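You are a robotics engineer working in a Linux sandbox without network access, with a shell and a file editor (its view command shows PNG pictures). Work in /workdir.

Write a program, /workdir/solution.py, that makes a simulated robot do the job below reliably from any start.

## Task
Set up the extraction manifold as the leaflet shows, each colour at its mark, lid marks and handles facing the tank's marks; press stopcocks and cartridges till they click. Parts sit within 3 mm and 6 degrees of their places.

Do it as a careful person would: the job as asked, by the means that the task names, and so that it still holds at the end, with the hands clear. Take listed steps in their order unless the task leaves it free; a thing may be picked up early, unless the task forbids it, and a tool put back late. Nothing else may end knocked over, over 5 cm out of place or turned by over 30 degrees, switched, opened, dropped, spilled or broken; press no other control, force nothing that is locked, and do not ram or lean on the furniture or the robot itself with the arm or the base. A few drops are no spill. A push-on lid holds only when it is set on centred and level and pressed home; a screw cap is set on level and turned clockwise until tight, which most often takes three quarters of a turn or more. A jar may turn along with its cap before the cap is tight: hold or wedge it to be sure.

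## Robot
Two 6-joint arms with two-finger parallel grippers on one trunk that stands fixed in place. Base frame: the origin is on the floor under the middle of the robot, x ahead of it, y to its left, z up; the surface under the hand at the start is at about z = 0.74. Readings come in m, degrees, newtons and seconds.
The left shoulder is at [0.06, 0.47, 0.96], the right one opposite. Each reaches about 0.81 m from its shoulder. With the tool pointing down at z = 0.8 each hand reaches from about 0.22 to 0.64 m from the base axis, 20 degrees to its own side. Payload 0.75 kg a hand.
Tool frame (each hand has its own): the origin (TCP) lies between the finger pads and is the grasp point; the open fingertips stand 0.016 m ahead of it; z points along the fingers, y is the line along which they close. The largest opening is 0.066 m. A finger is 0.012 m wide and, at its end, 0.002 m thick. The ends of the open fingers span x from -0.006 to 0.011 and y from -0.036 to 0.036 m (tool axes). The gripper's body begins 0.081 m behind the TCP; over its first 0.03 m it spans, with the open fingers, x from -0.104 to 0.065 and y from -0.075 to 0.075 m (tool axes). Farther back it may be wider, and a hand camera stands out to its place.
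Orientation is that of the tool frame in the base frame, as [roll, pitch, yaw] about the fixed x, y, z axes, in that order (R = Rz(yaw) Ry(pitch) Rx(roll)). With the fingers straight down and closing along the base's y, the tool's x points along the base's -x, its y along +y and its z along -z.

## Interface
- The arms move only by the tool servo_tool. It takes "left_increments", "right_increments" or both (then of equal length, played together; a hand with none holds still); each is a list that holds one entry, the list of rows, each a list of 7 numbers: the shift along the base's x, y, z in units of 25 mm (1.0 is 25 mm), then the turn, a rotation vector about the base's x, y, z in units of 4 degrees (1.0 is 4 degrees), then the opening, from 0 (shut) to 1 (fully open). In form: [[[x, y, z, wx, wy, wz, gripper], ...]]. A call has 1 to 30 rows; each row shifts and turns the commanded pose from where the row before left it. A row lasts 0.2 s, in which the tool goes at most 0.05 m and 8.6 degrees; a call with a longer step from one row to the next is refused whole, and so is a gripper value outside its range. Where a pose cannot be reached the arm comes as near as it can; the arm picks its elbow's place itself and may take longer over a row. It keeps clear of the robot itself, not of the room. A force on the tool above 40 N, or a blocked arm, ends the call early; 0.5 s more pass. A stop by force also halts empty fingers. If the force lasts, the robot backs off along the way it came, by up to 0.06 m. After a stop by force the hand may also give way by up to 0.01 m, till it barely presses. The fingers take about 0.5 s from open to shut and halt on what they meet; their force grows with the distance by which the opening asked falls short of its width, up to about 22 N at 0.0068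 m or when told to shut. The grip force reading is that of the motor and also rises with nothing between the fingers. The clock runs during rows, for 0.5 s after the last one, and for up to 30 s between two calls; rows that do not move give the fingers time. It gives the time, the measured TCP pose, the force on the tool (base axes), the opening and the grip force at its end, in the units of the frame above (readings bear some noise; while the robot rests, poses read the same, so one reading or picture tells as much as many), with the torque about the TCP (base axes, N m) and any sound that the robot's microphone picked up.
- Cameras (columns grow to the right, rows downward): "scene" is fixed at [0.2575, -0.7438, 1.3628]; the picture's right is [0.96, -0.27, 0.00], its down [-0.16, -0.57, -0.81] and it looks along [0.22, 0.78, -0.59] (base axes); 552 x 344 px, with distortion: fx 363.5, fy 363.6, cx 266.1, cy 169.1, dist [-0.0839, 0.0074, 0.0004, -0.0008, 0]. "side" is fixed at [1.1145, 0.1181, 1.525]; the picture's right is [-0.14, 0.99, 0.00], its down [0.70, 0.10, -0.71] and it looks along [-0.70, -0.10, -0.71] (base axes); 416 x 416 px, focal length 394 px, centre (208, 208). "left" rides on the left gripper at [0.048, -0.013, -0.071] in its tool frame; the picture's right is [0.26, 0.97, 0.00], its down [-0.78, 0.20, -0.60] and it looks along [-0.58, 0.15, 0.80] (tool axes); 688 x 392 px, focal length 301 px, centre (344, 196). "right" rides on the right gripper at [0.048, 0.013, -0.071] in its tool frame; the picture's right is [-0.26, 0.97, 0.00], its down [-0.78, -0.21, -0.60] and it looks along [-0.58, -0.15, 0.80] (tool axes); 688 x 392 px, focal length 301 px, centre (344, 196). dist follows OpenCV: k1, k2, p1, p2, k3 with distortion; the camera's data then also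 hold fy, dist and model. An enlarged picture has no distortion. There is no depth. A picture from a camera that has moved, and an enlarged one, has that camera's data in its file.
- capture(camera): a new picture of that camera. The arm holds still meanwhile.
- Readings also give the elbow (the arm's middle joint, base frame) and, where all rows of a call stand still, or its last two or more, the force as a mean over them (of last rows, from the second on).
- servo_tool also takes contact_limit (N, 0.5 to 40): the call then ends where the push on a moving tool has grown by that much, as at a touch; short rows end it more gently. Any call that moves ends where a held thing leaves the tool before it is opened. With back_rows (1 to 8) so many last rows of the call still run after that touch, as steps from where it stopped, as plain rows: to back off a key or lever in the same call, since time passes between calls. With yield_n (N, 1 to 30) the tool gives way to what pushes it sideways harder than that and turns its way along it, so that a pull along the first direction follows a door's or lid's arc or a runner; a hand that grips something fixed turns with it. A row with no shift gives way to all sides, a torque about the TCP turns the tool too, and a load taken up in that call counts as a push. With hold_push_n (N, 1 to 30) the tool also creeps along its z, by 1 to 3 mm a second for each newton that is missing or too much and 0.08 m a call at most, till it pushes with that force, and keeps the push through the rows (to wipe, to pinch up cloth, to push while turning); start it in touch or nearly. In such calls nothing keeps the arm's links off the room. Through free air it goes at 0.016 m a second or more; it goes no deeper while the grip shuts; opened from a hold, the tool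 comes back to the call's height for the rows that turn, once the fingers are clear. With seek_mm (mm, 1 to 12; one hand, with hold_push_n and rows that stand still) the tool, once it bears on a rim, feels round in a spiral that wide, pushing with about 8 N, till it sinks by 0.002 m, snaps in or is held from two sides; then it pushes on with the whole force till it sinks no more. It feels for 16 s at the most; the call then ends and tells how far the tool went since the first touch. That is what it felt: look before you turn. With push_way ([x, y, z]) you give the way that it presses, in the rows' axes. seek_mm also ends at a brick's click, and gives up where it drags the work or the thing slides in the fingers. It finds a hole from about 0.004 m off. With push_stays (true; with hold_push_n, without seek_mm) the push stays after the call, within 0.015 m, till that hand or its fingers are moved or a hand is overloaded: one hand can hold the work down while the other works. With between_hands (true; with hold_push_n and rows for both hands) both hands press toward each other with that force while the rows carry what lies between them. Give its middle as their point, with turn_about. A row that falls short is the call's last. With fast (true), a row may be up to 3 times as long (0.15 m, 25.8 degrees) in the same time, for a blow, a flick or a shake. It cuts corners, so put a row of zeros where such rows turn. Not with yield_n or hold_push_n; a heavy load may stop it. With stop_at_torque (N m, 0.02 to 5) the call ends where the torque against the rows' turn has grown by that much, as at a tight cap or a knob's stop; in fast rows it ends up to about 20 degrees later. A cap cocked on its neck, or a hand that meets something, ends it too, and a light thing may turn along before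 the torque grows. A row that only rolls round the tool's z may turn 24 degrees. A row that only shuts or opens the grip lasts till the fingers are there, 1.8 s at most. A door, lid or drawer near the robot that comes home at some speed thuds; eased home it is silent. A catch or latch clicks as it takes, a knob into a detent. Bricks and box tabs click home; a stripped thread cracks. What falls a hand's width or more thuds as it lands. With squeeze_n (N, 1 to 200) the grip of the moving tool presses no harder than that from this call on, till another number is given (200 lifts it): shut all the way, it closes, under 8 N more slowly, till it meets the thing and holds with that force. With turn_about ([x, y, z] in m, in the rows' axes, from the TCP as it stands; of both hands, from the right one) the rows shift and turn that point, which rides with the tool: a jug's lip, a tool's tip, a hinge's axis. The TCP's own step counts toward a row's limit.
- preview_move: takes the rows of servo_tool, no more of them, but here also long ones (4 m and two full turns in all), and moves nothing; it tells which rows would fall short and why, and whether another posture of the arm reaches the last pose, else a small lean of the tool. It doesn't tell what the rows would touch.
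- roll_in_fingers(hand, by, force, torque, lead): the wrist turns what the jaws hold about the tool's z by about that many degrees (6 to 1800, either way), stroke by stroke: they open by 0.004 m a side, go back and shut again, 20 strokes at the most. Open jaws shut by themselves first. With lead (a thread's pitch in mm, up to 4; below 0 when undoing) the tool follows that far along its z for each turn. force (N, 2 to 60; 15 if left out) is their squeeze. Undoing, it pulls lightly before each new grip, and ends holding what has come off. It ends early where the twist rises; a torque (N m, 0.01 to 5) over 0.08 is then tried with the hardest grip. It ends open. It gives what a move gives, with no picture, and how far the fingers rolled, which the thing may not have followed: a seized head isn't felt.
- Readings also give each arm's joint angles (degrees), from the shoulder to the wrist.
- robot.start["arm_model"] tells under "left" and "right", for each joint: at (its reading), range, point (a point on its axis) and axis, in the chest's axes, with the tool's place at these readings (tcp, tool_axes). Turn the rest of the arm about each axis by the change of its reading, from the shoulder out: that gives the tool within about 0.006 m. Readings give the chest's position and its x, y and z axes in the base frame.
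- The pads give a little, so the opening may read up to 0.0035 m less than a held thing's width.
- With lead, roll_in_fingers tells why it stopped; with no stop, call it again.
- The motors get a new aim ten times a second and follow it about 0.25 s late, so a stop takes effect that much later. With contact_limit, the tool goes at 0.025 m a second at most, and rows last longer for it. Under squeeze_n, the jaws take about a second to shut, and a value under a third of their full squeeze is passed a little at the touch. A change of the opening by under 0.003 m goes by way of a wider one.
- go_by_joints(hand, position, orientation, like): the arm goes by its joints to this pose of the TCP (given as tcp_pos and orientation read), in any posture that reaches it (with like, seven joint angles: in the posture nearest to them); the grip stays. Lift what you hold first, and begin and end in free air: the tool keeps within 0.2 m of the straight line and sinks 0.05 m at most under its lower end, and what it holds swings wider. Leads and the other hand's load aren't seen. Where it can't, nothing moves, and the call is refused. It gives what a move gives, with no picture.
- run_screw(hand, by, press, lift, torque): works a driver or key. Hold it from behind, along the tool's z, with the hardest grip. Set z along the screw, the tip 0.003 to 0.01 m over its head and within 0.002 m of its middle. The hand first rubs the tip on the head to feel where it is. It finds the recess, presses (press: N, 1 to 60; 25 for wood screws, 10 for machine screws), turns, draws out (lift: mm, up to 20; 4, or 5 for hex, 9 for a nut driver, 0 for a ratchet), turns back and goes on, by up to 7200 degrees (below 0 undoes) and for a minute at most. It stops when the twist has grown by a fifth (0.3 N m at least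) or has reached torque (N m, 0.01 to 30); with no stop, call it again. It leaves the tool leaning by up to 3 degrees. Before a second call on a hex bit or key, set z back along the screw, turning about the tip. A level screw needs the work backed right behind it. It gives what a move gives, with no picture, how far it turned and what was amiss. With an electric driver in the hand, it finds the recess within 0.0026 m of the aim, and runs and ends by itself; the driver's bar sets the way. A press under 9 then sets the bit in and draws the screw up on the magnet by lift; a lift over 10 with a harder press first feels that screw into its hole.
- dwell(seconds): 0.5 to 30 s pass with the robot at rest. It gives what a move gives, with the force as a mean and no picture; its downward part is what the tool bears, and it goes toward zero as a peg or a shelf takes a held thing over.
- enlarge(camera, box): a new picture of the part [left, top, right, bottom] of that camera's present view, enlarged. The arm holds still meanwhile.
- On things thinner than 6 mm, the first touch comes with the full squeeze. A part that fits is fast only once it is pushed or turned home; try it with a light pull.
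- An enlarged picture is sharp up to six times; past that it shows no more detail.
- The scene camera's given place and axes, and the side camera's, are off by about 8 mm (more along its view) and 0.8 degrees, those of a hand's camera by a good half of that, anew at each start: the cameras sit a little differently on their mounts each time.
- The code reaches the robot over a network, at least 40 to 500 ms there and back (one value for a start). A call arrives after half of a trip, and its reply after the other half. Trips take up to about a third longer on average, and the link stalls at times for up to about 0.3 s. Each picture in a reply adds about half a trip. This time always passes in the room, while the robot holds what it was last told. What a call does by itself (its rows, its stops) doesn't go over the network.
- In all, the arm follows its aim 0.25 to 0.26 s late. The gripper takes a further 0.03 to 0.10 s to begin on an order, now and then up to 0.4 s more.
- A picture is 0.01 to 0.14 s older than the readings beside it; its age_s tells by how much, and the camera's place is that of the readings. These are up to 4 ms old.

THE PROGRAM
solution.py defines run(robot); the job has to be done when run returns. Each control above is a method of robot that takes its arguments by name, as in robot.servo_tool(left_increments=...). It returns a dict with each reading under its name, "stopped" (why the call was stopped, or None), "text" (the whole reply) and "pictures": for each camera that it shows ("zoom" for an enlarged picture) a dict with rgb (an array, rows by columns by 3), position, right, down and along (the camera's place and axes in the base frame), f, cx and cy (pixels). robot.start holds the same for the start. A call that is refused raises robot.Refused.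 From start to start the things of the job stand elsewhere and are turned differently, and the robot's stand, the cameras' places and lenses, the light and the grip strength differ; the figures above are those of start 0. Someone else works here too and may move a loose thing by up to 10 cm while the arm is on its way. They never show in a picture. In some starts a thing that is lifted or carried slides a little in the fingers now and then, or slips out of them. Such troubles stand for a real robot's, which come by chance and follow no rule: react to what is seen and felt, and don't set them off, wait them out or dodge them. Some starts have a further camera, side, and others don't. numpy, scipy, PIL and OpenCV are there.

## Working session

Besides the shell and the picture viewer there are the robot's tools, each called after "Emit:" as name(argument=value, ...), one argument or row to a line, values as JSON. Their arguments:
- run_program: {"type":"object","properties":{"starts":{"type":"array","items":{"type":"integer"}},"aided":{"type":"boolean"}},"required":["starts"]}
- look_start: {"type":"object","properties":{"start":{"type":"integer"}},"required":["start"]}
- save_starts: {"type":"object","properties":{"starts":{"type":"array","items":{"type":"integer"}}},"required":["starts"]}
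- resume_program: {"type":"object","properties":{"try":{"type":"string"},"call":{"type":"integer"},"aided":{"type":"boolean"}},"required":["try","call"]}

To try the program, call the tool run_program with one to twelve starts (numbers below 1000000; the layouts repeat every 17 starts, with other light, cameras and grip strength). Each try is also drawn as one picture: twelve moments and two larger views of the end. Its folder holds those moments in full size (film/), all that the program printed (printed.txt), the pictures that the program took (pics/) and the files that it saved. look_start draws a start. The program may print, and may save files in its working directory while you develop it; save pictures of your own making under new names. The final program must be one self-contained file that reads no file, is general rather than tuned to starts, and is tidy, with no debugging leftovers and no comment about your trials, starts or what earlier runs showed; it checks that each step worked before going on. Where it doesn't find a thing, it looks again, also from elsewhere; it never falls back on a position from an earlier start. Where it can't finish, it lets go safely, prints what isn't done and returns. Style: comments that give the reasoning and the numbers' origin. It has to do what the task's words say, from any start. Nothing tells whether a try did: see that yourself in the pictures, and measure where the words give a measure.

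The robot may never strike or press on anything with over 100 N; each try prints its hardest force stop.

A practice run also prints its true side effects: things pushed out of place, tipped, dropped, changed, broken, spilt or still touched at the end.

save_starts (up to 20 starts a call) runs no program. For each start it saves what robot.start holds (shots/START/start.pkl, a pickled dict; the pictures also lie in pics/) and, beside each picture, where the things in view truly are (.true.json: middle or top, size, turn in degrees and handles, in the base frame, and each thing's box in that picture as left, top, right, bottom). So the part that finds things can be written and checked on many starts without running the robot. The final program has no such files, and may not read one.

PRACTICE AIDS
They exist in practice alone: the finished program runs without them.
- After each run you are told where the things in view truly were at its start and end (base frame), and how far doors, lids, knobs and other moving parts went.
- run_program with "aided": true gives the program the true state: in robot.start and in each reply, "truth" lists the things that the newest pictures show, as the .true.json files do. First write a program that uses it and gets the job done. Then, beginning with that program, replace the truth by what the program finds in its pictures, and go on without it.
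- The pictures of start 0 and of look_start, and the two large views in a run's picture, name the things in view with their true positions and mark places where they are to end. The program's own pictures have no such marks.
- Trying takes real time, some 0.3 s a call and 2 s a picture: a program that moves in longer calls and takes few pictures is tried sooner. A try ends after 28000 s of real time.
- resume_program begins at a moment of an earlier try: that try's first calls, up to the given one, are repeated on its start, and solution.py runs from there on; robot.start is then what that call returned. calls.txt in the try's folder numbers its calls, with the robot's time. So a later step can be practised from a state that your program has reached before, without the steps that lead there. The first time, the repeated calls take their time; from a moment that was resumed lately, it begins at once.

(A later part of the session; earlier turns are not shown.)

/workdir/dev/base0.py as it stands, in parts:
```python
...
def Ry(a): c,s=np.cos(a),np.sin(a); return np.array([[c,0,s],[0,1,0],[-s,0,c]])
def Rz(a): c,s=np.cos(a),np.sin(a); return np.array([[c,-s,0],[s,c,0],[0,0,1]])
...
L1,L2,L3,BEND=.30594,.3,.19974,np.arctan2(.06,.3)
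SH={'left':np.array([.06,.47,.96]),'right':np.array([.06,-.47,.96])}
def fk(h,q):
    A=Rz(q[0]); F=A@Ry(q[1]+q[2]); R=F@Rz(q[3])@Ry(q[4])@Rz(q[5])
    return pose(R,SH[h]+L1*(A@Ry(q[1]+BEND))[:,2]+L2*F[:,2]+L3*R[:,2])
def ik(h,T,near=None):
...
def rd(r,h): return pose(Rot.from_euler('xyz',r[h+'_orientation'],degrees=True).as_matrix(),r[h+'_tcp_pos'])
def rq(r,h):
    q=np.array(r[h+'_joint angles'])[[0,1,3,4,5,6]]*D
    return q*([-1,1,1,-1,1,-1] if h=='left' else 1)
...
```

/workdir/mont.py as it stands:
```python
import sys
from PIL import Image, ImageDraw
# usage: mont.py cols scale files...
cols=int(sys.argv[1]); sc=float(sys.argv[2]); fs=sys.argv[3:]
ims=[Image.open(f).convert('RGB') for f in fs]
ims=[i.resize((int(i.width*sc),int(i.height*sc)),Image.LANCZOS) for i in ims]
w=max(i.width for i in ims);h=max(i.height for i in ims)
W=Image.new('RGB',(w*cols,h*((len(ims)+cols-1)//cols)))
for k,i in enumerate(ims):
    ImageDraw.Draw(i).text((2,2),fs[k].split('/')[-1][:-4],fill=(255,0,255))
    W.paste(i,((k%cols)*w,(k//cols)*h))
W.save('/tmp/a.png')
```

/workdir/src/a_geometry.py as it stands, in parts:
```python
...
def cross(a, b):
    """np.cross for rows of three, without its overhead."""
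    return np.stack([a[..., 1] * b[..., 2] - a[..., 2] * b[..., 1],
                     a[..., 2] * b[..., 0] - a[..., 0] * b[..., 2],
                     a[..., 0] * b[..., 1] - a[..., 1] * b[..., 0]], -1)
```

Emit:
run_program(
  starts=[2,3,4,5,7,8,10,11,12,13,15,16],
  aided=true,
)

```text
start 2: the program ran to its end; ended at 208 s after 89 calls; force stops 0; side effects: none; picture: runs/007_start2/film.png
truly, at the start (base frame, m): glass manifold tank middle [0.51, -0.06, 0.795], turned -94.0 degrees; white tube rack middle [0.326, 0.319, 0.79], turned -86.0 degrees; manifold lid middle [0.557, 0.25, 0.768], turned -90.0 degrees; red collection tube middle [0.4, 0.224, 0.789], turned -90.0 degrees; yellow collection tube middle [0.4, 0.328, 0.789], turned -90.0 degrees; green collection tube middle [0.4, 0.172, 0.789], turned -90.0 degrees; blue collection tube middle [0.4, 0.276, 0.789], turned -90.0 degrees; red stopcock middle [0.297, -0.219, 0.75], turned -119.0 degrees; red extraction cartridge middle [0.607, -0.314, 0.749], turned -1.0 degrees; yellow stopcock middle [0.419, -0.061, 0.75], turned 61.0 degrees; yellow extraction cartridge middle [0.49, -0.267, 0.757], turned 126.0 degrees; green stopcock middle [0.295, -0.36, 0.75], turned -62.0 degrees; green extraction cartridge middle [0.582, -0.361, 0.752], turned -92.0 degrees; blue stopcock middle [0.603, -0.041, 0.75], turned -159.0 degrees; blue extraction cartridge middle [0.326, -0.299, 0.749], turned 45.0 degrees; manifold cartridge board middle [0.476, -0.352, 0.759], turned -92.0 degrees
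truly, at the end (base frame, m): glass manifold tank middle [0.51, -0.06, 0.795], turned -94.0 degrees; white tube rack middle [0.326, 0.319, 0.79], turned -86.0 degrees; manifold lid middle [0.557, 0.25, 0.768], turned -90.0 degrees; red collection tube middle [0.4, 0.224, 0.789], turned -90.0 degrees; yellow collection tube middle [0.4, 0.328, 0.789], turned -90.0 degrees; green collection tube middle [0.4, 0.172, 0.789], turned -90.0 degrees; blue collection tube middle [0.4, 0.276, 0.789], turned -90.0 degrees; red stopcock middle [0.297, -0.219, 0.75], turned -119.0 degrees; red extraction cartridge middle [0.607, -0.314, 0.749], turned -1.0 degrees; yellow stopcock middle [0.419, -0.061, 0.75], turned 61.0 degrees; yellow extraction cartridge middle [0.49, -0.267, 0.757], turned 126.0 degrees; green stopcock middle [0.295, -0.36, 0.75], turned -62.0 degrees; green extraction cartridge middle [0.582, -0.361, 0.752], turned -92.0 degrees; blue stopcock middle [0.603, -0.041, 0.75], turned -159.0 degrees; blue extraction cartridge middle [0.326, -0.299, 0.749], turned 45.0 degrees; manifold cartridge board middle [0.476, -0.352, 0.759], turned -92.0 degrees
survey 114.5 171.64025473594666
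116.4 , -0.7]
right_wrist_torque: [-0.02, 0.09, -0.09]
right_gripper_width: 0.0
right_grasp_force: 19.4
right_joint angles: [43.5, 33.7, 0.0, 73.6, -0.8, 64.5, 4.4]
right_elbow: [0.217, -0.3211, 1.1771]
chest position: [-0.0001, 0.0001, 0.96]
chest axes: [[1.0, 0.0, 0.0], [0.0, 1.0, 0.0], [0.0, 0.0, 1.0]]
[43.73326005 33.15303378 72.63919078 -0.71937468 64.23033677  3.9894648 ] [43.5 33.7 73.6 -0.8 64.5  4.4]
[ 40.59211593  15.05885294 117.14125952 -37.06901077 -54.24307001
  26.63111009] [ 40.9  16.8 116.9 -37.4 -53.6  26.4]
[ 3.89909940e+01 -1.68297946e+01  1.03921995e+02 -4.42059275e-15
  9.29078000e+01  3.89909940e+01] [ 38.9 -15.9 104.9   0.   92.5  38.7]
207.5 279.4547703266144

start 3: the program ran to its end; ended at 234 s after 89 calls; force stops 0; side effects: none; picture: runs/007_start3/film.png
truly, at the start (base frame, m): glass manifold tank middle [0.57, -0.05, 0.795], turned -90.0 degrees; white tube rack middle [0.449, 0.02, 0.789], turned -79.0 degrees; manifold lid middle [0.607, 0.25, 0.768], turned -90.0 degrees; red collection tube middle [0.45, 0.224, 0.789], turned -90.0 degrees; yellow collection tube middle [0.45, 0.328, 0.789], turned -90.0 degrees; green collection tube middle [0.45, 0.172, 0.789], turned -90.0 degrees; blue collection tube middle [0.45, 0.276, 0.789], turned -90.0 degrees; red stopcock middle [0.52, -0.48, 0.75], turned -11.0 degrees; red extraction cartridge middle [0.69, -0.156, 0.749], turned -166.0 degrees; yellow stopcock middle [0.568, -0.507, 0.75], turned -51.0 degrees; yellow extraction cartridge middle [0.407, -0.305, 0.749], turned -133.0 degrees; green stopcock middle [0.639, -0.453, 0.75], turned -90.0 degrees; green extraction cartridge middle [0.606, -0.249, 0.756], turned 27.0 degrees; blue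 stopcock middle [0.628, -0.388, 0.747], turned 138.0 degrees; blue extraction cartridge middle [0.426, -0.438, 0.749], turned -169.0 degrees; manifold tube board middle [0.525, 0.25, 0.756], turned -90.0 degrees
truly, at the end (base frame, m): glass manifold tank middle [0.57, -0.05, 0.795], turned -90.0 degrees; white tube rack middle [0.449, 0.02, 0.789], turned -79.0 degrees; manifold lid middle [0.607, 0.25, 0.768], turned -90.0 degrees; red collection tube middle [0.45, 0.224, 0.789], turned -90.0 degrees; yellow collection tube middle [0.45, 0.328, 0.789], turned -90.0 degrees; green collection tube middle [0.45, 0.172, 0.789], turned -90.0 degrees; blue collection tube middle [0.45, 0.276, 0.789], turned -90.0 degrees; red stopcock middle [0.52, -0.48, 0.75], turned -11.0 degrees; red extraction cartridge middle [0.69, -0.156, 0.749], turned -166.0 degrees; yellow stopcock middle [0.568, -0.507, 0.75], turned -51.0 degrees; yellow extraction cartridge middle [0.407, -0.305, 0.749], turned -133.0 degrees; green stopcock middle [0.639, -0.453, 0.75], turned -90.0 degrees; green extraction cartridge middle [0.606, -0.249, 0.756], turned 27.0 degrees; blue stopcock middle [0.628, -0.388, 0.747], turned 138.0 degrees; blue extraction cartridge middle [0.426, -0.438, 0.749], turned -169.0 degrees; manifold cartridge board middle [0.525, -0.36, 0.759], turned -90.0 degrees
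survey 129.5 166.4147481918335
131.6 .6, -1.0]
right_wrist_torque: [-0.06, 0.07, -0.07]
right_gripper_width: 0.0
right_grasp_force: 25.2
right_joint angles: [43.4, 33.7, 0.0, 73.6, -0.6, 64.6, 4.4]
right_elbow: [0.217, -0.3222, 1.1771]
chest position: [-0.0001, -0.0, 0.96]
chest axes: [[1.0, 0.0, 0.0], [0.0, 1.0, 0.0], [0.0, 0.0, 1.0]]
[43.73326005 33.15303378 72.63919078 -0.71937468 64.23033677  3.9894648 ] [43.4 33.7 73.6 -0.6 64.6  4.4]
[ 40.59211593  15.05885294 117.14125952 -37.06901077 -54.24307001
  26.63111009] [ 41.1  16.8 117.1 -37.1 -53.6  26.2]
[ 3.89909940e+01 -1.68297946e+01  1.03921995e+02 -4.42059275e-15
  9.29078000e+01  3.89909940e+01] [ 39.5 -15.9 104.8  -0.3  92.9  38.8]
233.8 277.9774377346039

start 4: the program ran to its end; ended at 201 s after 89 calls; force stops 0; side effects: none; picture: runs/007_start4/film.png
truly, at the start (base frame, m): glass manifold tank middle [0.439, 0.084, 0.795], turned 6.0 degrees; white tube rack middle [0.337, 0.35, 0.791], turned 92.0 degrees; manifold lid middle [0.557, 0.35, 0.768], turned -90.0 degrees; red collection tube middle [0.4, 0.324, 0.789], turned -90.0 degrees; yellow collection tube middle [0.4, 0.428, 0.789], turned -90.0 degrees; green collection tube middle [0.4, 0.272, 0.789], turned -90.0 degrees; blue collection tube middle [0.4, 0.376, 0.789], turned -90.0 degrees; red stopcock middle [0.499, -0.038, 0.75], turned -33.0 degrees; red extraction cartridge middle [0.537, -0.389, 0.749], turned -104.0 degrees; yellow stopcock middle [0.637, -0.114, 0.75], turned 15.0 degrees; yellow extraction cartridge middle [0.426, -0.099, 0.749], turned 29.0 degrees; green stopcock middle [0.391, -0.389, 0.75], turned 119.0 degrees; green extraction cartridge middle [0.465, -0.387, 0.753],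 turned -179.0 degrees; blue stopcock middle [0.566, -0.206, 0.75], turned -84.0 degrees; blue extraction cartridge middle [0.37, -0.202, 0.752], turned 135.0 degrees; manifold tube board middle [0.475, 0.35, 0.756], turned -90.0 degrees
truly, at the end (base frame, m): glass manifold tank middle [0.439, 0.084, 0.795], turned 6.0 degrees; white tube rack middle [0.337, 0.35, 0.791], turned 92.0 degrees; manifold lid middle [0.557, 0.35, 0.768], turned -90.0 degrees; red collection tube middle [0.4, 0.324, 0.789], turned -90.0 degrees; yellow collection tube middle [0.4, 0.428, 0.789], turned -90.0 degrees; green collection tube middle [0.4, 0.272, 0.789], turned -90.0 degrees; blue collection tube middle [0.4, 0.376, 0.789], turned -90.0 degrees; red stopcock middle [0.499, -0.038, 0.75], turned -33.0 degrees; red extraction cartridge middle [0.537, -0.389, 0.749], turned -104.0 degrees; yellow stopcock middle [0.637, -0.114, 0.75], turned 15.0 degrees; yellow extraction cartridge middle [0.426, -0.099, 0.749], turned 29.0 degrees; green stopcock middle [0.391, -0.389, 0.75], turned 119.0 degrees; green extraction cartridge middle [0.465, -0.387, 0.753], turned -179.0 degrees; blue stopcock middle [0.566, -0.206, 0.75], turned -84.0 degrees; blue extraction cartridge middle [0.37, -0.202, 0.752], turned 135.0 degrees; manifold cartridge board middle [0.475, -0.26, 0.759], turned -90.0 degrees
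survey 111.3 156.71244430541992
113.0 .4, -0.2]
right_wrist_torque: [-0.04, 0.12, -0.09]
right_gripper_width: 0.0
right_grasp_force: 18.9
right_joint angles: [43.4, 33.8, 0.0, 73.3, -0.4, 64.8, 4.2]
right_elbow: [0.2169, -0.3211, 1.1759]
chest position: [-0.0, -0.0, 0.9598]
chest axes: [[1.0, 0.0, 0.0], [0.0, 1.0, 0.0], [0.0, 0.0, 1.0]]
[43.73326005 33.15303378 72.63919078 -0.71937468 64.23033677  3.9894648 ] [43.4 33.8 73.3 -0.4 64.8  4.2]
[ 40.59211593  15.05885294 117.14125952 -37.06901077 -54.24307001
  26.63111009] [ 41.   16.7 117.1 -37.  -53.6  26.1]
[ 3.89909940e+01 -1.68297946e+01  1.03921995e+02 -4.42059275e-15
  9.29078000e+01  3.89909940e+01] [ 39.1 -15.6 104.6  -0.2  92.8  38.9]
201.3 256.7786431312561

start 5: the program ran to its end; ended at 222 s after 89 calls; force stops 0; side effects: none; picture: runs/007_start5/film.png
truly, at the start (base frame, m): glass manifold tank middle [0.586, 0.041, 0.795], turned -97.0 degrees; white tube rack middle [0.525, 0.35, 0.793], turned -90.0 degrees; manifold lid middle [0.607, 0.35, 0.768], turned -90.0 degrees; red collection tube middle [0.45, 0.324, 0.789], turned -90.0 degrees; yellow collection tube middle [0.45, 0.428, 0.789], turned -90.0 degrees; green collection tube middle [0.45, 0.272, 0.789], turned -90.0 degrees; blue collection tube middle [0.45, 0.376, 0.789], turned -90.0 degrees; red stopcock middle [0.623, -0.385, 0.75], turned -129.0 degrees; red extraction cartridge middle [0.644, -0.291, 0.749], turned 96.0 degrees; yellow stopcock middle [0.62, -0.223, 0.751], turned -59.0 degrees; yellow extraction cartridge middle [0.628, -0.144, 0.749], turned 43.0 degrees; green stopcock middle [0.408, -0.043, 0.75], turned -161.0 degrees; green extraction cartridge middle [0.631, -0.329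, 0.752], turned -118.0 degrees; blue stopcock middle [0.363, -0.328, 0.75], turned -39.0 degrees; blue extraction cartridge middle [0.455, -0.104, 0.749], turned -64.0 degrees; manifold cartridge board middle [0.521, -0.258, 0.759], turned -90.0 degrees
truly, at the end (base frame, m): glass manifold tank middle [0.649, 0.049, 0.795], turned -90.0 degrees; white tube rack middle [0.525, 0.35, 0.793], turned -90.0 degrees; manifold lid middle [0.607, 0.35, 0.768], turned -90.0 degrees; red collection tube middle [0.45, 0.324, 0.789], turned -90.0 degrees; yellow collection tube middle [0.45, 0.428, 0.789], turned -90.0 degrees; green collection tube middle [0.45, 0.272, 0.789], turned -90.0 degrees; blue collection tube middle [0.45, 0.376, 0.789], turned -90.0 degrees; red stopcock middle [0.623, -0.385, 0.75], turned -129.0 degrees; red extraction cartridge middle [0.644, -0.291, 0.749], turned 96.0 degrees; yellow stopcock middle [0.62, -0.223, 0.751], turned -59.0 degrees; yellow extraction cartridge middle [0.628, -0.144, 0.749], turned 43.0 degrees; green stopcock middle [0.408, -0.043, 0.75], turned -161.0 degrees; green extraction cartridge middle [0.631, -0.329, 0.752], turned -118.0 degrees; blue stopcock middle [0.363, -0.328, 0.75], turned -39.0 degrees; blue extraction cartridge middle [0.455, -0.104, 0.749], turned -64.0 degrees; manifold cartridge board middle [0.521, -0.258, 0.759], turned -90.0 degrees
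survey 121.9 176.00279426574707
124.0  -5.8, 0.5]
right_wrist_torque: [0.01, 0.05, -0.08]
right_gripper_width: 0.0
right_grasp_force: 26.3
right_joint angles: [43.5, 33.5, 0.0, 73.9, -0.5, 64.2, 4.3]
right_elbow: [0.216, -0.3221, 1.177]
chest position: [-0.0001, -0.0, 0.96]
chest axes: [[1.0, 0.0, 0.0], [0.0, 1.0, 0.0], [0.0, 0.0, 1.0]]
[43.73326005 33.15303378 72.63919078 -0.71937468 64.23033677  3.9894648 ] [43.5 33.5 73.9 -0.5 64.2  4.3]
[ 40.59211593  15.05885294 117.14125952 -37.06901077 -54.24307001
  26.63111009] [ 41.   17.1 116.9 -37.1 -53.7  26.4]
[ 3.89909940e+01 -1.68297946e+01  1.03921995e+02 -4.42059275e-15
  9.29078000e+01  3.89909940e+01] [ 39.4 -15.9 104.6  -0.2  92.9  38.9]
221.8 290.4683244228363

start 7: the program ran to its end; ended at 201 s after 89 calls; force stops 0; side effects: none; picture: runs/007_start7/film.png
truly, at the start (base frame, m): glass manifold tank middle [0.411, -0.06, 0.795], turned -88.0 degrees; white tube rack middle [0.445, 0.311, 0.793], turned -91.0 degrees; manifold lid middle [0.557, 0.25, 0.768], turned -90.0 degrees; red collection tube middle [0.4, 0.224, 0.789], turned -90.0 degrees; yellow collection tube middle [0.4, 0.328, 0.789], turned -90.0 degrees; green collection tube middle [0.4, 0.172, 0.789], turned -90.0 degrees; blue collection tube middle [0.4, 0.276, 0.789], turned -90.0 degrees; red stopcock middle [0.342, -0.322, 0.75], turned 109.0 degrees; red extraction cartridge middle [0.641, -0.366, 0.749], turned -155.0 degrees; yellow stopcock middle [0.47, -0.22, 0.75], turned -105.0 degrees; yellow extraction cartridge middle [0.308, -0.238, 0.749], turned 126.0 degrees; green stopcock middle [0.534, -0.257, 0.75], turned -8.0 degrees; green extraction cartridge middle [0.342, -0.45, 0.749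], turned -61.0 degrees; blue stopcock middle [0.517, -0.033, 0.75], turned 47.0 degrees; blue extraction cartridge middle [0.37, -0.293, 0.749], turned -6.0 degrees; manifold cartridge board middle [0.492, -0.4, 0.759], turned -87.0 degrees
truly, at the end (base frame, m): glass manifold tank middle [0.411, -0.06, 0.795], turned -88.0 degrees; white tube rack middle [0.445, 0.311, 0.793], turned -91.0 degrees; manifold lid middle [0.557, 0.25, 0.768], turned -90.0 degrees; red collection tube middle [0.4, 0.224, 0.789], turned -90.0 degrees; yellow collection tube middle [0.4, 0.328, 0.789], turned -90.0 degrees; green collection tube middle [0.4, 0.172, 0.789], turned -90.0 degrees; blue collection tube middle [0.4, 0.276, 0.789], turned -90.0 degrees; red stopcock middle [0.342, -0.322, 0.75], turned 109.0 degrees; red extraction cartridge middle [0.641, -0.366, 0.749], turned -155.0 degrees; yellow stopcock middle [0.47, -0.22, 0.75], turned -105.0 degrees; yellow extraction cartridge middle [0.308, -0.238, 0.749], turned 126.0 degrees; green stopcock middle [0.534, -0.257, 0.75], turned -8.0 degrees; green extraction cartridge middle [0.342, -0.45, 0.749], turned -61.0 degrees; blue stopcock middle [0.517, -0.033, 0.75], turned 47.0 degrees; blue extraction cartridge middle [0.37, -0.293, 0.749], turned -6.0 degrees; manifold tube board middle [0.475, 0.25, 0.756], turned -90.0 degrees
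survey 110.5 166.88682532310486
112.2 -6.0, -1.0]
right_wrist_torque: [-0.05, 0.1, -0.09]
right_gripper_width: 0.0
right_grasp_force: 26.2
right_joint angles: [43.6, 33.8, 0.0, 73.6, -0.7, 64.5, 4.4]
right_elbow: [0.2171, -0.3213, 1.1761]
chest position: [-0.0, 0.0, 0.9598]
chest axes: [[1.0, 0.0, 0.0], [0.0, 1.0, 0.0], [0.0, 0.0, 1.0]]
[43.73326005 33.15303378 72.63919078 -0.71937468 64.23033677  3.9894648 ] [43.6 33.8 73.6 -0.7 64.5  4.4]
[ 40.59211593  15.05885294 117.14125952 -37.06901077 -54.24307001
  26.63111009] [ 40.9  16.7 117.1 -36.8 -53.5  26.2]
[ 3.89909940e+01 -1.68297946e+01  1.03921995e+02 -4.42059275e-15
  9.29078000e+01  3.89909940e+01] [ 39.3 -16.  105.   -0.2  92.4  38.6]
201.3 271.9151682853699

start 8: the program ran to its end; ended at 202 s after 88 calls; force stops 0; side effects: none; picture: runs/007_start8/film.png
truly, at the start (base frame, m): glass manifold tank middle [0.429, -0.098, 0.795], turned -21.0 degrees; white tube rack middle [0.475, 0.25, 0.793], turned -90.0 degrees; manifold lid middle [0.557, 0.25, 0.768], turned -90.0 degrees; red collection tube middle [0.4, 0.224, 0.789], turned -90.0 degrees; yellow collection tube middle [0.4, 0.328, 0.789], turned -90.0 degrees; green collection tube middle [0.4, 0.172, 0.789], turned -90.0 degrees; blue collection tube middle [0.4, 0.276, 0.789], turned -90.0 degrees; red stopcock middle [0.458, -0.493, 0.75], turned 104.0 degrees; red extraction cartridge middle [0.492, -0.408, 0.757], turned 16.0 degrees; yellow stopcock middle [0.405, -0.386, 0.757], turned 144.0 degrees; yellow extraction cartridge middle [0.59, -0.28, 0.749], turned -155.0 degrees; green stopcock middle [0.491, -0.512, 0.75], turned -25.0 degrees; green extraction cartridge middle [0.621, -0.32, 0.749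], turned 105.0 degrees; blue stopcock middle [0.377, -0.439, 0.75], turned 146.0 degrees; blue extraction cartridge middle [0.327, -0.238, 0.749], turned 6.0 degrees; manifold tube board middle [0.475, 0.25, 0.756], turned -90.0 degrees
truly, at the end (base frame, m): glass manifold tank middle [0.429, -0.098, 0.795], turned -21.0 degrees; white tube rack middle [0.475, 0.25, 0.793], turned -90.0 degrees; manifold lid middle [0.557, 0.25, 0.768], turned -90.0 degrees; red collection tube middle [0.4, 0.224, 0.789], turned -90.0 degrees; yellow collection tube middle [0.4, 0.328, 0.789], turned -90.0 degrees; green collection tube middle [0.4, 0.172, 0.789], turned -90.0 degrees; blue collection tube middle [0.4, 0.276, 0.789], turned -90.0 degrees; red stopcock middle [0.458, -0.493, 0.75], turned 104.0 degrees; red extraction cartridge middle [0.492, -0.408, 0.757], turned 16.0 degrees; yellow stopcock middle [0.405, -0.386, 0.757], turned 144.0 degrees; yellow extraction cartridge middle [0.59, -0.28, 0.749], turned -155.0 degrees; green stopcock middle [0.491, -0.512, 0.75], turned -25.0 degrees; green extraction cartridge middle [0.621, -0.32, 0.749], turned 105.0 degrees; blue stopcock middle [0.377, -0.439, 0.75], turned 146.0 degrees; blue extraction cartridge middle [0.327, -0.238, 0.749], turned 6.0 degrees; manifold cartridge board middle [0.475, -0.36, 0.759], turned -90.0 degrees
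survey 111.8 145.33763909339905
113.6  -0.2]
right_wrist_torque: [-0.02, 0.02, -0.05]
right_gripper_width: 0.0
right_grasp_force: 26.3
right_joint angles: [43.4, 33.6, 0.0, 73.8, -0.6, 64.4, 4.4]
right_elbow: [0.2172, -0.3219, 1.177]
chest position: [-0.0001, -0.0001, 0.96]
chest axes: [[1.0, 0.0, 0.0], [0.0, 1.0, 0.0], [0.0, 0.0, 1.0]]
[43.73326005 33.15303378 72.63919078 -0.71937468 64.23033677  3.9894648 ] [43.4 33.6 73.8 -0.6 64.4  4.4]
[ 40.59211593  15.05885294 117.14125952 -37.06901077 -54.24307001
  26.63111009] [ 41.   17.  116.6 -37.2 -53.9  26.5]
[ 3.89909940e+01 -1.68297946e+01  1.03921995e+02 -4.42059275e-15
  9.29078000e+01  3.89909940e+01] [ 39.2 -15.5 104.8  -0.2  92.6  38.8]
201.9 237.69050335884094

start 10: the program ran to its end; ended at 229 s after 88 calls; force stops 0; side effects: none; picture: runs/007_start10/film.png
truly, at the start (base frame, m): glass manifold tank middle [0.361, 0.04, 0.795], turned -68.0 degrees; white tube rack middle [0.375, 0.35, 0.793], turned -90.0 degrees; manifold lid middle [0.457, 0.35, 0.768], turned -90.0 degrees; red collection tube middle [0.3, 0.324, 0.789], turned -90.0 degrees; yellow collection tube middle [0.3, 0.428, 0.789], turned -90.0 degrees; green collection tube middle [0.3, 0.272, 0.789], turned -90.0 degrees; blue collection tube middle [0.3, 0.376, 0.789], turned -90.0 degrees; red stopcock middle [0.52, -0.276, 0.75], turned 3.0 degrees; red extraction cartridge middle [0.303, -0.424, 0.749], turned -123.0 degrees; yellow stopcock middle [0.307, -0.194, 0.757], turned 112.0 degrees; yellow extraction cartridge middle [0.529, -0.399, 0.749], turned 18.0 degrees; green stopcock middle [0.371, -0.36, 0.757], turned 32.0 degrees; green extraction cartridge middle [0.358, -0.406, 0.749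], turned 84.0 degrees; blue stopcock middle [0.283, -0.123, 0.747], turned 88.0 degrees; blue extraction cartridge middle [0.495, 0.091, 0.749], turned 9.0 degrees; manifold tube board middle [0.375, 0.35, 0.756], turned -90.0 degrees
truly, at the end (base frame, m): glass manifold tank middle [0.361, 0.04, 0.795], turned -68.0 degrees; white tube rack middle [0.375, 0.35, 0.793], turned -90.0 degrees; manifold lid middle [0.457, 0.35, 0.768], turned -90.0 degrees; red collection tube middle [0.3, 0.324, 0.789], turned -90.0 degrees; yellow collection tube middle [0.3, 0.428, 0.789], turned -90.0 degrees; green collection tube middle [0.3, 0.272, 0.789], turned -90.0 degrees; blue collection tube middle [0.3, 0.376, 0.789], turned -90.0 degrees; red stopcock middle [0.52, -0.276, 0.75], turned 3.0 degrees; red extraction cartridge middle [0.303, -0.424, 0.749], turned -123.0 degrees; yellow stopcock middle [0.307, -0.194, 0.757], turned 112.0 degrees; yellow extraction cartridge middle [0.529, -0.399, 0.749], turned 18.0 degrees; green stopcock middle [0.371, -0.36, 0.757], turned 32.0 degrees; green extraction cartridge middle [0.358, -0.406, 0.749], turned 84.0 degrees; blue stopcock middle [0.283, -0.123, 0.747], turned 88.0 degrees; blue extraction cartridge middle [0.495, 0.091, 0.749], turned 9.0 degrees; manifold cartridge board middle [0.375, -0.26, 0.759], turned -90.0 degrees
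survey 126.8 168.28454566001892
128.9 , -0.1]
right_wrist_torque: [-0.05, 0.08, -0.07]
right_gripper_width: 0.0
right_grasp_force: 20.2
right_joint angles: [43.4, 33.6, 0.0, 73.8, -0.7, 64.2, 4.1]
right_elbow: [0.2169, -0.3221, 1.1769]
chest position: [-0.0002, 0.0, 0.9601]
chest axes: [[1.0, 0.0, 0.0], [0.0, 1.0, 0.0], [0.0, 0.0, 1.0]]
[43.73326005 33.15303378 72.63919078 -0.71937468 64.23033677  3.9894648 ] [43.4 33.6 73.8 -0.7 64.2  4.1]
[ 40.59211593  15.05885294 117.14125952 -37.06901077 -54.24307001
  26.63111009] [ 40.9  16.6 117.4 -36.9 -53.7  26.4]
[ 3.89909940e+01 -1.68297946e+01  1.03921995e+02 -4.42059275e-15
  9.29078000e+01  3.89909940e+01] [ 3.940e+01 -1.560e+01  1.044e+02 -1.000e-01  9.290e+01  3.860e+01]
229.0 277.00729155540466

start 11: the program ran to its end; ended at 212 s after 87 calls; force stops 0; side effects: none; picture: runs/007_start11/film.png
truly, at the start (base frame, m): glass manifold tank middle [0.612, 0.096, 0.795], turned -84.0 degrees; white tube rack middle [0.525, 0.4, 0.793], turned -90.0 degrees; manifold lid middle [0.607, 0.4, 0.768], turned -90.0 degrees; red collection tube middle [0.45, 0.374, 0.789], turned -90.0 degrees; yellow collection tube middle [0.45, 0.478, 0.789], turned -90.0 degrees; green collection tube middle [0.45, 0.322, 0.789], turned -90.0 degrees; blue collection tube middle [0.45, 0.426, 0.789], turned -90.0 degrees; red stopcock middle [0.651, -0.206, 0.75], turned 115.0 degrees; red extraction cartridge middle [0.53, -0.272, 0.757], turned 150.0 degrees; yellow stopcock middle [0.433, -0.362, 0.75], turned 52.0 degrees; yellow extraction cartridge middle [0.396, -0.094, 0.749], turned -144.0 degrees; green stopcock middle [0.474, 0.144, 0.75], turned 11.0 degrees; green extraction cartridge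 middle [0.581, -0.348, 0.749], turned -66.0 degrees; blue stopcock middle [0.703, -0.26, 0.75], turned 91.0 degrees; blue extraction cartridge middle [0.644, -0.089, 0.749], turned -120.0 degrees; manifold cartridge board middle [0.525, -0.21, 0.759], turned -90.0 degrees
truly, at the end (base frame, m): glass manifold tank middle [0.612, 0.096, 0.795], turned -84.0 degrees; white tube rack middle [0.525, 0.4, 0.793], turned -90.0 degrees; manifold lid middle [0.607, 0.4, 0.768], turned -90.0 degrees; red collection tube middle [0.45, 0.374, 0.789], turned -90.0 degrees; yellow collection tube middle [0.45, 0.478, 0.789], turned -90.0 degrees; green collection tube middle [0.45, 0.322, 0.789], turned -90.0 degrees; blue collection tube middle [0.45, 0.426, 0.789], turned -90.0 degrees; red stopcock middle [0.651, -0.206, 0.75], turned 115.0 degrees; red extraction cartridge middle [0.53, -0.272, 0.757], turned 150.0 degrees; yellow stopcock middle [0.433, -0.362, 0.75], turned 52.0 degrees; yellow extraction cartridge middle [0.396, -0.094, 0.749], turned -144.0 degrees; green stopcock middle [0.474, 0.144, 0.75], turned 11.0 degrees; green extraction cartridge middle [0.581, -0.348, 0.749], turned -66.0 degrees; blue stopcock middle [0.703, -0.26, 0.75], turned 91.0 degrees; blue extraction cartridge middle [0.644, -0.089, 0.749], turned -120.0 degrees; manifold cartridge board middle [0.525, -0.21, 0.759], turned -90.0 degrees
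survey 116.8 148.17010521888733
118.7 6.3, -0.3]
right_wrist_torque: [0.0, 0.1, -0.07]
right_gripper_width: 0.0
right_grasp_force: 25.1
right_joint angles: [43.5, 33.8, 0.0, 73.5, -0.7, 64.7, 4.3]
right_elbow: [0.217, -0.321, 1.1762]
chest position: [-0.0001, -0.0001, 0.96]
chest axes: [[1.0, 0.0, 0.0], [0.0, 1.0, 0.0], [0.0, 0.0, 1.0]]
[43.73326005 33.15303378 72.63919078 -0.71937468 64.23033677  3.9894648 ] [43.5 33.8 73.5 -0.7 64.7  4.3]
[ 40.59211593  15.05885294 117.14125952 -37.06901077 -54.24307001
  26.63111009] [ 40.9  16.8 117.  -37.  -53.8  26.3]
[ 3.89909940e+01 -1.68297946e+01  1.03921995e+02 -4.42059275e-15
  9.29078000e+01  3.89909940e+01] [ 39.2 -15.8 104.8   0.   92.8  38.3]
211.8 250.18707036972046

start 12: the program ran to its end; ended at 212 s after 90 calls; force stops 0; side effects: none; picture: runs/007_start12/film.png
truly, at the start (base frame, m): glass manifold tank middle [0.465, 0.041, 0.795], turned 107.0 degrees; white tube rack middle [0.416, 0.383, 0.793], turned 97.0 degrees; manifold lid middle [0.507, 0.35, 0.768], turned -90.0 degrees; red collection tube middle [0.35, 0.324, 0.789], turned -90.0 degrees; yellow collection tube middle [0.35, 0.428, 0.789], turned -90.0 degrees; green collection tube middle [0.35, 0.272, 0.789], turned -90.0 degrees; blue collection tube middle [0.35, 0.376, 0.789], turned -90.0 degrees; red stopcock middle [0.322, -0.309, 0.747], turned 122.0 degrees; red extraction cartridge middle [0.559, -0.351, 0.749], turned 23.0 degrees; yellow stopcock middle [0.281, 0.064, 0.75], turned -174.0 degrees; yellow extraction cartridge middle [0.383, -0.404, 0.749], turned 55.0 degrees; green stopcock middle [0.427, -0.254, 0.757], turned 31.0 degrees; green extraction cartridge middle [0.34, -0.035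, 0.749], turned 77.0 degrees; blue stopcock middle [0.321, -0.209, 0.747], turned 10.0 degrees; blue extraction cartridge middle [0.321, -0.378, 0.749], turned 7.0 degrees; manifold tube board middle [0.425, 0.35, 0.756], turned -90.0 degrees
truly, at the end (base frame, m): glass manifold tank middle [0.465, 0.041, 0.795], turned 107.0 degrees; white tube rack middle [0.416, 0.383, 0.793], turned 97.0 degrees; manifold lid middle [0.507, 0.35, 0.768], turned -90.0 degrees; red collection tube middle [0.35, 0.324, 0.789], turned -90.0 degrees; yellow collection tube middle [0.35, 0.428, 0.789], turned -90.0 degrees; green collection tube middle [0.35, 0.272, 0.789], turned -90.0 degrees; blue collection tube middle [0.35, 0.376, 0.789], turned -90.0 degrees; red stopcock middle [0.322, -0.309, 0.747], turned 122.0 degrees; red extraction cartridge middle [0.559, -0.351, 0.749], turned 23.0 degrees; yellow stopcock middle [0.281, 0.064, 0.75], turned -174.0 degrees; yellow extraction cartridge middle [0.383, -0.404, 0.749], turned 55.0 degrees; green stopcock middle [0.427, -0.254, 0.757], turned 31.0 degrees; green extraction cartridge middle [0.34, -0.035, 0.749], turned 77.0 degrees; blue stopcock middle [0.321, -0.209, 0.747], turned 10.0 degrees; blue extraction cartridge middle [0.321, -0.378, 0.749], turned 7.0 degrees; manifold cartridge board middle [0.425, -0.26, 0.759], turned -90.0 degrees
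survey 119.2 163.06937766075134
121.0 9, -0.2]
right_wrist_torque: [-0.01, 0.1, -0.12]
right_gripper_width: 0.0
right_grasp_force: 25.8
right_joint angles: [43.5, 33.8, 0.0, 73.6, -0.8, 64.7, 4.5]
right_elbow: [0.217, -0.3211, 1.1761]
chest position: [-0.0001, -0.0, 0.9599]
chest axes: [[1.0, 0.0, 0.0], [0.0, 1.0, 0.0], [0.0, 0.0, 1.0]]
[43.73326005 33.15303378 72.63919078 -0.71937468 64.23033677  3.9894648 ] [43.5 33.8 73.6 -0.8 64.7  4.5]
[ 40.59211593  15.05885294 117.14125952 -37.06901077 -54.24307001
  26.63111009] [ 40.9  16.9 116.9 -37.1 -53.7  26.6]
[ 3.89909940e+01 -1.68297946e+01  1.03921995e+02 -4.42059275e-15
  9.29078000e+01  3.89909940e+01] [ 39.3 -15.6 104.7  -0.3  92.8  39. ]
211.7 264.5008134841919

start 13: the program ran to its end; ended at 201 s after 89 calls; force stops 0; side effects: none; picture: runs/007_start13/film.png
truly, at the start (base frame, m): glass manifold tank middle [0.43, 0.049, 0.795], turned 167.0 degrees; white tube rack middle [0.49, 0.398, 0.793], turned -90.0 degrees; manifold lid middle [0.557, 0.35, 0.768], turned -90.0 degrees; red collection tube middle [0.4, 0.324, 0.789], turned -90.0 degrees; yellow collection tube middle [0.4, 0.428, 0.789], turned -90.0 degrees; green collection tube middle [0.4, 0.272, 0.789], turned -90.0 degrees; blue collection tube middle [0.4, 0.376, 0.789], turned -90.0 degrees; red stopcock middle [0.402, -0.267, 0.757], turned 113.0 degrees; red extraction cartridge middle [0.361, -0.236, 0.751], turned -92.0 degrees; yellow stopcock middle [0.493, -0.412, 0.75], turned -172.0 degrees; yellow extraction cartridge middle [0.51, -0.384, 0.749], turned 84.0 degrees; green stopcock middle [0.469, -0.257, 0.757], turned -32.0 degrees; green extraction cartridge middle [0.501, -0.107, 0.749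], turned 25.0 degrees; blue stopcock middle [0.638, -0.136, 0.75], turned 71.0 degrees; blue extraction cartridge middle [0.597, -0.324, 0.749], turned 94.0 degrees; manifold tube board middle [0.475, 0.35, 0.756], turned -90.0 degrees
truly, at the end (base frame, m): glass manifold tank middle [0.43, 0.049, 0.795], turned 167.0 degrees; white tube rack middle [0.49, 0.398, 0.793], turned -90.0 degrees; manifold lid middle [0.557, 0.35, 0.768], turned -90.0 degrees; red collection tube middle [0.4, 0.324, 0.789], turned -90.0 degrees; yellow collection tube middle [0.4, 0.428, 0.789], turned -90.0 degrees; green collection tube middle [0.4, 0.272, 0.789], turned -90.0 degrees; blue collection tube middle [0.4, 0.376, 0.789], turned -90.0 degrees; red stopcock middle [0.402, -0.267, 0.757], turned 113.0 degrees; red extraction cartridge middle [0.361, -0.236, 0.751], turned -92.0 degrees; yellow stopcock middle [0.493, -0.412, 0.75], turned -172.0 degrees; yellow extraction cartridge middle [0.51, -0.384, 0.749], turned 84.0 degrees; green stopcock middle [0.469, -0.257, 0.757], turned -32.0 degrees; green extraction cartridge middle [0.501, -0.107, 0.749], turned 25.0 degrees; blue stopcock middle [0.638, -0.136, 0.75], turned 71.0 degrees; blue extraction cartridge middle [0.597, -0.324, 0.749], turned 94.0 degrees; manifold cartridge board middle [0.475, -0.26, 0.759], turned -90.0 degrees
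survey 110.5 141.77727913856506
112.2 , 0.1]
right_wrist_torque: [-0.04, 0.11, -0.08]
right_gripper_width: 0.0
right_grasp_force: 23.0
right_joint angles: [43.4, 33.6, 0.0, 73.7, -0.7, 64.5, 4.3]
right_elbow: [0.2173, -0.322, 1.1768]
chest position: [0.0001, 0.0002, 0.9598]
chest axes: [[1.0, 0.0, 0.0], [0.0, 1.0, 0.0], [0.0, 0.0, 1.0]]
[43.73326005 33.15303378 72.63919078 -0.71937468 64.23033677  3.9894648 ] [43.4 33.6 73.7 -0.7 64.5  4.3]
[ 40.59211593  15.05885294 117.14125952 -37.06901077 -54.24307001
  26.63111009] [ 40.9  16.8 116.9 -37.1 -53.4  26.6]
[ 3.89909940e+01 -1.68297946e+01  1.03921995e+02 -4.42059275e-15
  9.29078000e+01  3.89909940e+01] [ 39.5 -15.8 104.6  -0.2  92.7  38.8]
201.0 235.35727906227112

start 15: the program ran to its end; ended at 228 s after 89 calls; force stops 0; side effects: none; picture: runs/007_start15/film.png
truly, at the start (base frame, m): glass manifold tank middle [0.573, -0.065, 0.795], turned 88.0 degrees; white tube rack middle [0.467, 0.262, 0.793], turned 87.0 degrees; manifold lid middle [0.557, 0.25, 0.768], turned -90.0 degrees; red collection tube middle [0.4, 0.224, 0.789], turned -90.0 degrees; yellow collection tube middle [0.4, 0.328, 0.789], turned -90.0 degrees; green collection tube middle [0.4, 0.172, 0.789], turned -90.0 degrees; blue collection tube middle [0.4, 0.276, 0.789], turned -90.0 degrees; red stopcock middle [0.571, -0.405, 0.757], turned 58.0 degrees; red extraction cartridge middle [0.455, -0.079, 0.749], turned 88.0 degrees; yellow stopcock middle [0.337, -0.226, 0.75], turned 171.0 degrees; yellow extraction cartridge middle [0.54, -0.457, 0.756], turned -161.0 degrees; green stopcock middle [0.665, -0.357, 0.75], turned 69.0 degrees; green extraction cartridge middle [0.376, -0.291, 0.749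], turned -168.0 degrees; blue stopcock middle [0.39, -0.111, 0.75], turned -7.0 degrees; blue extraction cartridge middle [0.467, -0.494, 0.752], turned 136.0 degrees; manifold tube board middle [0.475, 0.25, 0.756], turned -90.0 degrees
truly, at the end (base frame, m): glass manifold tank middle [0.573, -0.065, 0.795], turned 88.0 degrees; white tube rack middle [0.467, 0.262, 0.793], turned 87.0 degrees; manifold lid middle [0.557, 0.25, 0.768], turned -90.0 degrees; red collection tube middle [0.4, 0.224, 0.789], turned -90.0 degrees; yellow collection tube middle [0.4, 0.328, 0.789], turned -90.0 degrees; green collection tube middle [0.4, 0.172, 0.789], turned -90.0 degrees; blue collection tube middle [0.4, 0.276, 0.789], turned -90.0 degrees; red stopcock middle [0.571, -0.405, 0.757], turned 58.0 degrees; red extraction cartridge middle [0.455, -0.079, 0.749], turned 88.0 degrees; yellow stopcock middle [0.337, -0.226, 0.75], turned 171.0 degrees; yellow extraction cartridge middle [0.54, -0.457, 0.756], turned -161.0 degrees; green stopcock middle [0.665, -0.357, 0.75], turned 69.0 degrees; green extraction cartridge middle [0.376, -0.291, 0.749], turned -168.0 degrees; blue stopcock middle [0.39, -0.111, 0.75], turned -7.0 degrees; blue extraction cartridge middle [0.467, -0.494, 0.752], turned 136.0 degrees; manifold tube board middle [0.475, 0.25, 0.756], turned -90.0 degrees
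survey 126.1 181.2006175518036
128.1  -6.2, -0.7]
right_wrist_torque: [-0.04, 0.04, -0.09]
right_gripper_width: 0.0
right_grasp_force: 15.8
right_joint angles: [43.5, 33.6, 0.0, 73.7, -0.7, 64.5, 4.1]
right_elbow: [0.2168, -0.322, 1.177]
chest position: [0.0, -0.0, 0.9599]
chest axes: [[1.0, 0.0, 0.0], [0.0, 1.0, 0.0], [0.0, 0.0, 1.0]]
[43.73326005 33.15303378 72.63919078 -0.71937468 64.23033677  3.9894648 ] [43.5 33.6 73.7 -0.7 64.5  4.1]
[ 40.59211593  15.05885294 117.14125952 -37.06901077 -54.24307001
  26.63111009] [ 40.6  16.8 117.  -37.5 -54.1  26.6]
[ 3.89909940e+01 -1.68297946e+01  1.03921995e+02 -4.42059275e-15
  9.29078000e+01  3.89909940e+01] [ 39.2 -15.5 104.3  -0.3  92.9  38.9]
228.0 299.77772760391235

start 16: the program ran to its end; ended at 220 s after 88 calls; force stops 0; side effects: none; picture: runs/007_start16/film.png
truly, at the start (base frame, m): glass manifold tank middle [0.343, -0.01, 0.795], turned -101.0 degrees; white tube rack middle [0.425, 0.3, 0.793], turned -90.0 degrees; manifold lid middle [0.507, 0.3, 0.768], turned -90.0 degrees; red collection tube middle [0.35, 0.274, 0.789], turned -90.0 degrees; yellow collection tube middle [0.35, 0.378, 0.789], turned -90.0 degrees; green collection tube middle [0.35, 0.222, 0.789], turned -90.0 degrees; blue collection tube middle [0.35, 0.326, 0.789], turned -90.0 degrees; red stopcock middle [0.47, -0.425, 0.75], turned -180.0 degrees; red extraction cartridge middle [0.513, 0.06, 0.749], turned -104.0 degrees; yellow stopcock middle [0.539, -0.38, 0.75], turned -78.0 degrees; yellow extraction cartridge middle [0.517, -0.077, 0.749], turned -123.0 degrees; green stopcock middle [0.502, -0.18, 0.75], turned -94.0 degrees; green extraction cartridge middle [0.31, -0.368, 0.749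], turned -151.0 degrees; blue stopcock middle [0.481, -0.471, 0.75], turned 125.0 degrees; blue extraction cartridge middle [0.341, -0.453, 0.749], turned 8.0 degrees; manifold cartridge board middle [0.425, -0.31, 0.759], turned -90.0 degrees
truly, at the end (base frame, m): glass manifold tank middle [0.343, -0.01, 0.795], turned -101.0 degrees; white tube rack middle [0.425, 0.3, 0.793], turned -90.0 degrees; manifold lid middle [0.507, 0.3, 0.768], turned -90.0 degrees; red collection tube middle [0.35, 0.274, 0.789], turned -90.0 degrees; yellow collection tube middle [0.35, 0.378, 0.789], turned -90.0 degrees; green collection tube middle [0.35, 0.222, 0.789], turned -90.0 degrees; blue collection tube middle [0.35, 0.326, 0.789], turned -90.0 degrees; red stopcock middle [0.47, -0.425, 0.75], turned -180.0 degrees; red extraction cartridge middle [0.513, 0.06, 0.749], turned -104.0 degrees; yellow stopcock middle [0.539, -0.38, 0.75], turned -78.0 degrees; yellow extraction cartridge middle [0.517, -0.077, 0.749], turned -123.0 degrees; green stopcock middle [0.502, -0.18, 0.75], turned -94.0 degrees; green extraction cartridge middle [0.31, -0.368, 0.749], turned -151.0 degrees; blue stopcock middle [0.481, -0.471, 0.75], turned 125.0 degrees; blue extraction cartridge middle [0.341, -0.453, 0.749], turned 8.0 degrees; manifold cartridge board middle [0.425, -0.31, 0.759], turned -90.0 degrees
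survey 121.8 159.65226936340332
123.8 4.3, -0.4]
right_wrist_torque: [0.01, 0.09, -0.11]
right_gripper_width: 0.0
right_grasp_force: 25.6
right_joint angles: [43.3, 33.7, 0.0, 73.5, -0.5, 64.6, 4.2]
right_elbow: [0.2171, -0.322, 1.1769]
chest position: [0.0002, 0.0, 0.9599]
chest axes: [[1.0, 0.0, 0.0], [0.0, 1.0, 0.0], [0.0, 0.0, 1.0]]
[43.73326005 33.15303378 72.63919078 -0.71937468 64.23033677  3.9894648 ] [43.3 33.7 73.5 -0.5 64.6  4.2]
[ 40.59211593  15.05885294 117.14125952 -37.06901077 -54.24307001
  26.63111009] [ 41.   17.  117.1 -37.1 -54.   26.2]
[ 3.89909940e+01 -1.68297946e+01  1.03921995e+02 -4.42059275e-15
  9.29078000e+01  3.89909940e+01] [ 3.920e+01 -1.550e+01  1.045e+02 -1.000e-01  9.290e+01  3.890e+01]
220.1 260.68813705444336
```

```bash
cd /workdir/dev; python3 - <<'E'
from base0 import *
import glob
np.set_printoptions(precision=2,suppress=True,linewidth=170)
h='right'; A={}
for f in sorted(glob.glob('/workdir/runs/007_*/log.pkl')):
    L=[e for e in pickle.load(open(f,'rb')) if 'mode' in e]
    for i,e in enumerate(L):
        T=rd(e,h); q=ik(h,T,e['qt']); A.setdefault((i//18,e['mode']),[]).append(np.r_[(q-e['qt'])/D,e['s'],(T[:3,3]-fk(h,e['qt'])[:3,3])*1e3,np.abs(e['qt']-e['q0'])/D])
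for k,v in A.items():
    v=np.array(v).reshape(12,6,-1)[:,1:]; E=v[...,:6]; S=v[...,6:12]
    co=np.array([np.linalg.lstsq(np.c_[np.ones(60),S[...,j].ravel()],E[...,j].ravel(),rcond=None)[0] for j in range(6)])
    R=E-co[:,0]-S*co[:,1]
    print(k,'mean',co[:,0],'dir',co[:,1],'res',R.std((0,1)),'start',R.mean(1).std(0),'xyz',v[...,12:15].mean((0,1)),v[...,12:15].std((0,1)))
E
```

```text
(0, 'over') mean [ 0.01  1.27  0.58 -0.01  0.06  0.02] dir [ 0.05  0.04 -0.15  0.16  0.04  0.02] res [0.09 0.14 0.25 0.15 0.21 0.18] start [0.04 0.08 0.12 0.07 0.11 0.09] xyz [ -3.47  -3.19 -15.32] [0.91 0.84 1.37]
(0, 'centre') mean [-0.    1.2   0.6  -0.02  0.03  0.02] dir [ 0.06  0.09 -0.05  0.06  0.12 -0.04] res [0.11 0.14 0.22 0.13 0.15 0.17] start [0.04 0.06 0.06 0.04 0.08 0.07] xyz [ -3.43  -3.48 -15.29] [1.05 1.1  1.45]
(0, 'dither') mean [ 0.01  1.28  0.48 -0.04  0.03  0.02] dir [ 0.01  0.03 -0.05 -0.01 -0.02  0.01] res [0.07 0.13 0.2  0.11 0.2  0.13] start [0.03 0.05 0.09 0.04 0.08 0.05] xyz [ -3.11  -2.85 -14.83] [0.73 0.88 1.  ]
(1, 'over') mean [ 0.01  1.06  0.41 -0.19  0.26  0.04] dir [ 0.01  0.2  -0.07  0.09  0.15 -0.07] res [0.14 0.13 0.12 0.28 0.21 0.24] start [0.09 0.08 0.05 0.12 0.11 0.1 ] xyz [ -0.12   0.23 -14.18] [0.9  0.65 2.04]
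(1, 'centre') mean [ 0.06  1.04  0.43 -0.14  0.33  0.05] dir [ 0.03  0.23 -0.06  0.09 -0.01 -0.1 ] res [0.13 0.14 0.15 0.24 0.16 0.19] start [0.07 0.07 0.07 0.13 0.06 0.1 ] xyz [ -0.32   0.5  -14.15] [0.98 0.72 2.46]
(1, 'dither') mean [ 0.1   1.08  0.45 -0.04  0.24 -0.12] dir [ 0.01  0.02 -0.02  0.04 -0.03  0.06] res [0.12 0.14 0.12 0.24 0.2  0.17] start [0.06 0.06 0.07 0.11 0.08 0.06] xyz [ -0.51   0.54 -13.93] [0.82 0.79 1.07]
```

```bash
cd /workdir/dev; python3 - <<'E'
from base0 import *
np.set_printoptions(precision=2,suppress=True,linewidth=170)
UP=np.array([0,0,1.])
def chain(h,q):
    A=Rz(q[0]); F=A@Ry(q[1]+q[2]); W=F@Rz(q[3]); R=W@Ry(q[4])@Rz(q[5]); S=SH[h]; E=S+L1*(A@Ry(q[1]+BEND))[:,2]; P=E+L2*F[:,2]
    return np.array([UP,A[:,1],A[:,1],F[:,2],W[:,1],R[:,2]]),np.array([S,S,E,P,P,P])
L=pickle.load(open('/workdir/runs/004_start0/log.pkl','rb'))[4:]; h='right'; E=[];Tq=[]
for e in L:
    T=rd(e,h); q=ik(h,T,rq(e,h)); qc=ik(h,e['cmd'][h],q); a,p=chain(h,q)
    E.append(q-qc); Tq.append(np.cross(a,T[:3,3]-p)@e[h+'_wrist_force']+a@e[h+'_wrist_torque'])
E=np.array(E);Tq=np.array(Tq); print(q/D)
for j in range(6):
    s=slice(3+21*j,3+21*j+21); c=np.polyfit(E[s,j],Tq[s,j],1); print(j,c,Tq[s,j].std()/E[s,j].std(),Tq[s,j])
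E
cd /workdir; rm -f /tmp/a.png; python3 mont.py 2 1 $(ls runs/007_start2/pics/*zoom.png | head -4) $(ls runs/007_start16/pics/*zoom.png | head -4| tail -2)
```

```text
[39.64 22.14 90.31  2.73 28.29 -2.76]
0 [38.32  0.35] 61.56747165922641 [-0.18 -0.3  -0.23 -0.11 -0.51  0.1   0.09 -0.06  0.67  0.    0.39  0.59  0.13  0.67  0.31 -0.28  0.2  -0.64  0.17 -0.31 -0.24]
1 [78.6  -0.13] 85.61227626709652 [-1.25 -1.42 -0.45 -1.28 -1.11  0.28  0.12  1.12  1.07  0.82  1.77  0.81  1.8   2.29  1.17  0.51  0.99 -0.11 -0.97 -0.37 -0.38]
2 [194.53  -1.01] 226.34548358269558 [ 0.86 -1.27 -1.02 -0.84 -1.56  0.67  1.21  2.2   1.68  1.95  1.59  2.35  2.63  1.05  2.41 -0.73 -1.23 -1.6  -1.59 -1.27 -1.31]
3 [ 5.18 -0.25] 10.224312270950023 [ 0.03 -0.11 -0.05  0.01  0.12  0.04  0.03  0.05 -0.09  0.1   0.06 -0.05 -0.02  0.09  0.15  0.13 -0.08  0.04  0.09 -0.03  0.04]
4 [43.79 -0.38] 51.08400673194629 [-0.71  0.44 -0.13  0.2   0.14  0.07  0.38  0.29  0.23  0.15  0.22  0.58 -0.45 -0.45  0.08 -0.15 -0.47 -0.48 -0.02 -0.17 -0.36]
5 [6.1 0.3] 7.374696184351209 [-0.04 -0.05 -0.04 -0.03 -0.04  0.03  0.12  0.    0.03 -0.02  0.06  0.01  0.11 -0.01  0.1  -0.02 -0.08 -0.02 -0.08 -0.02 -0.04]
```

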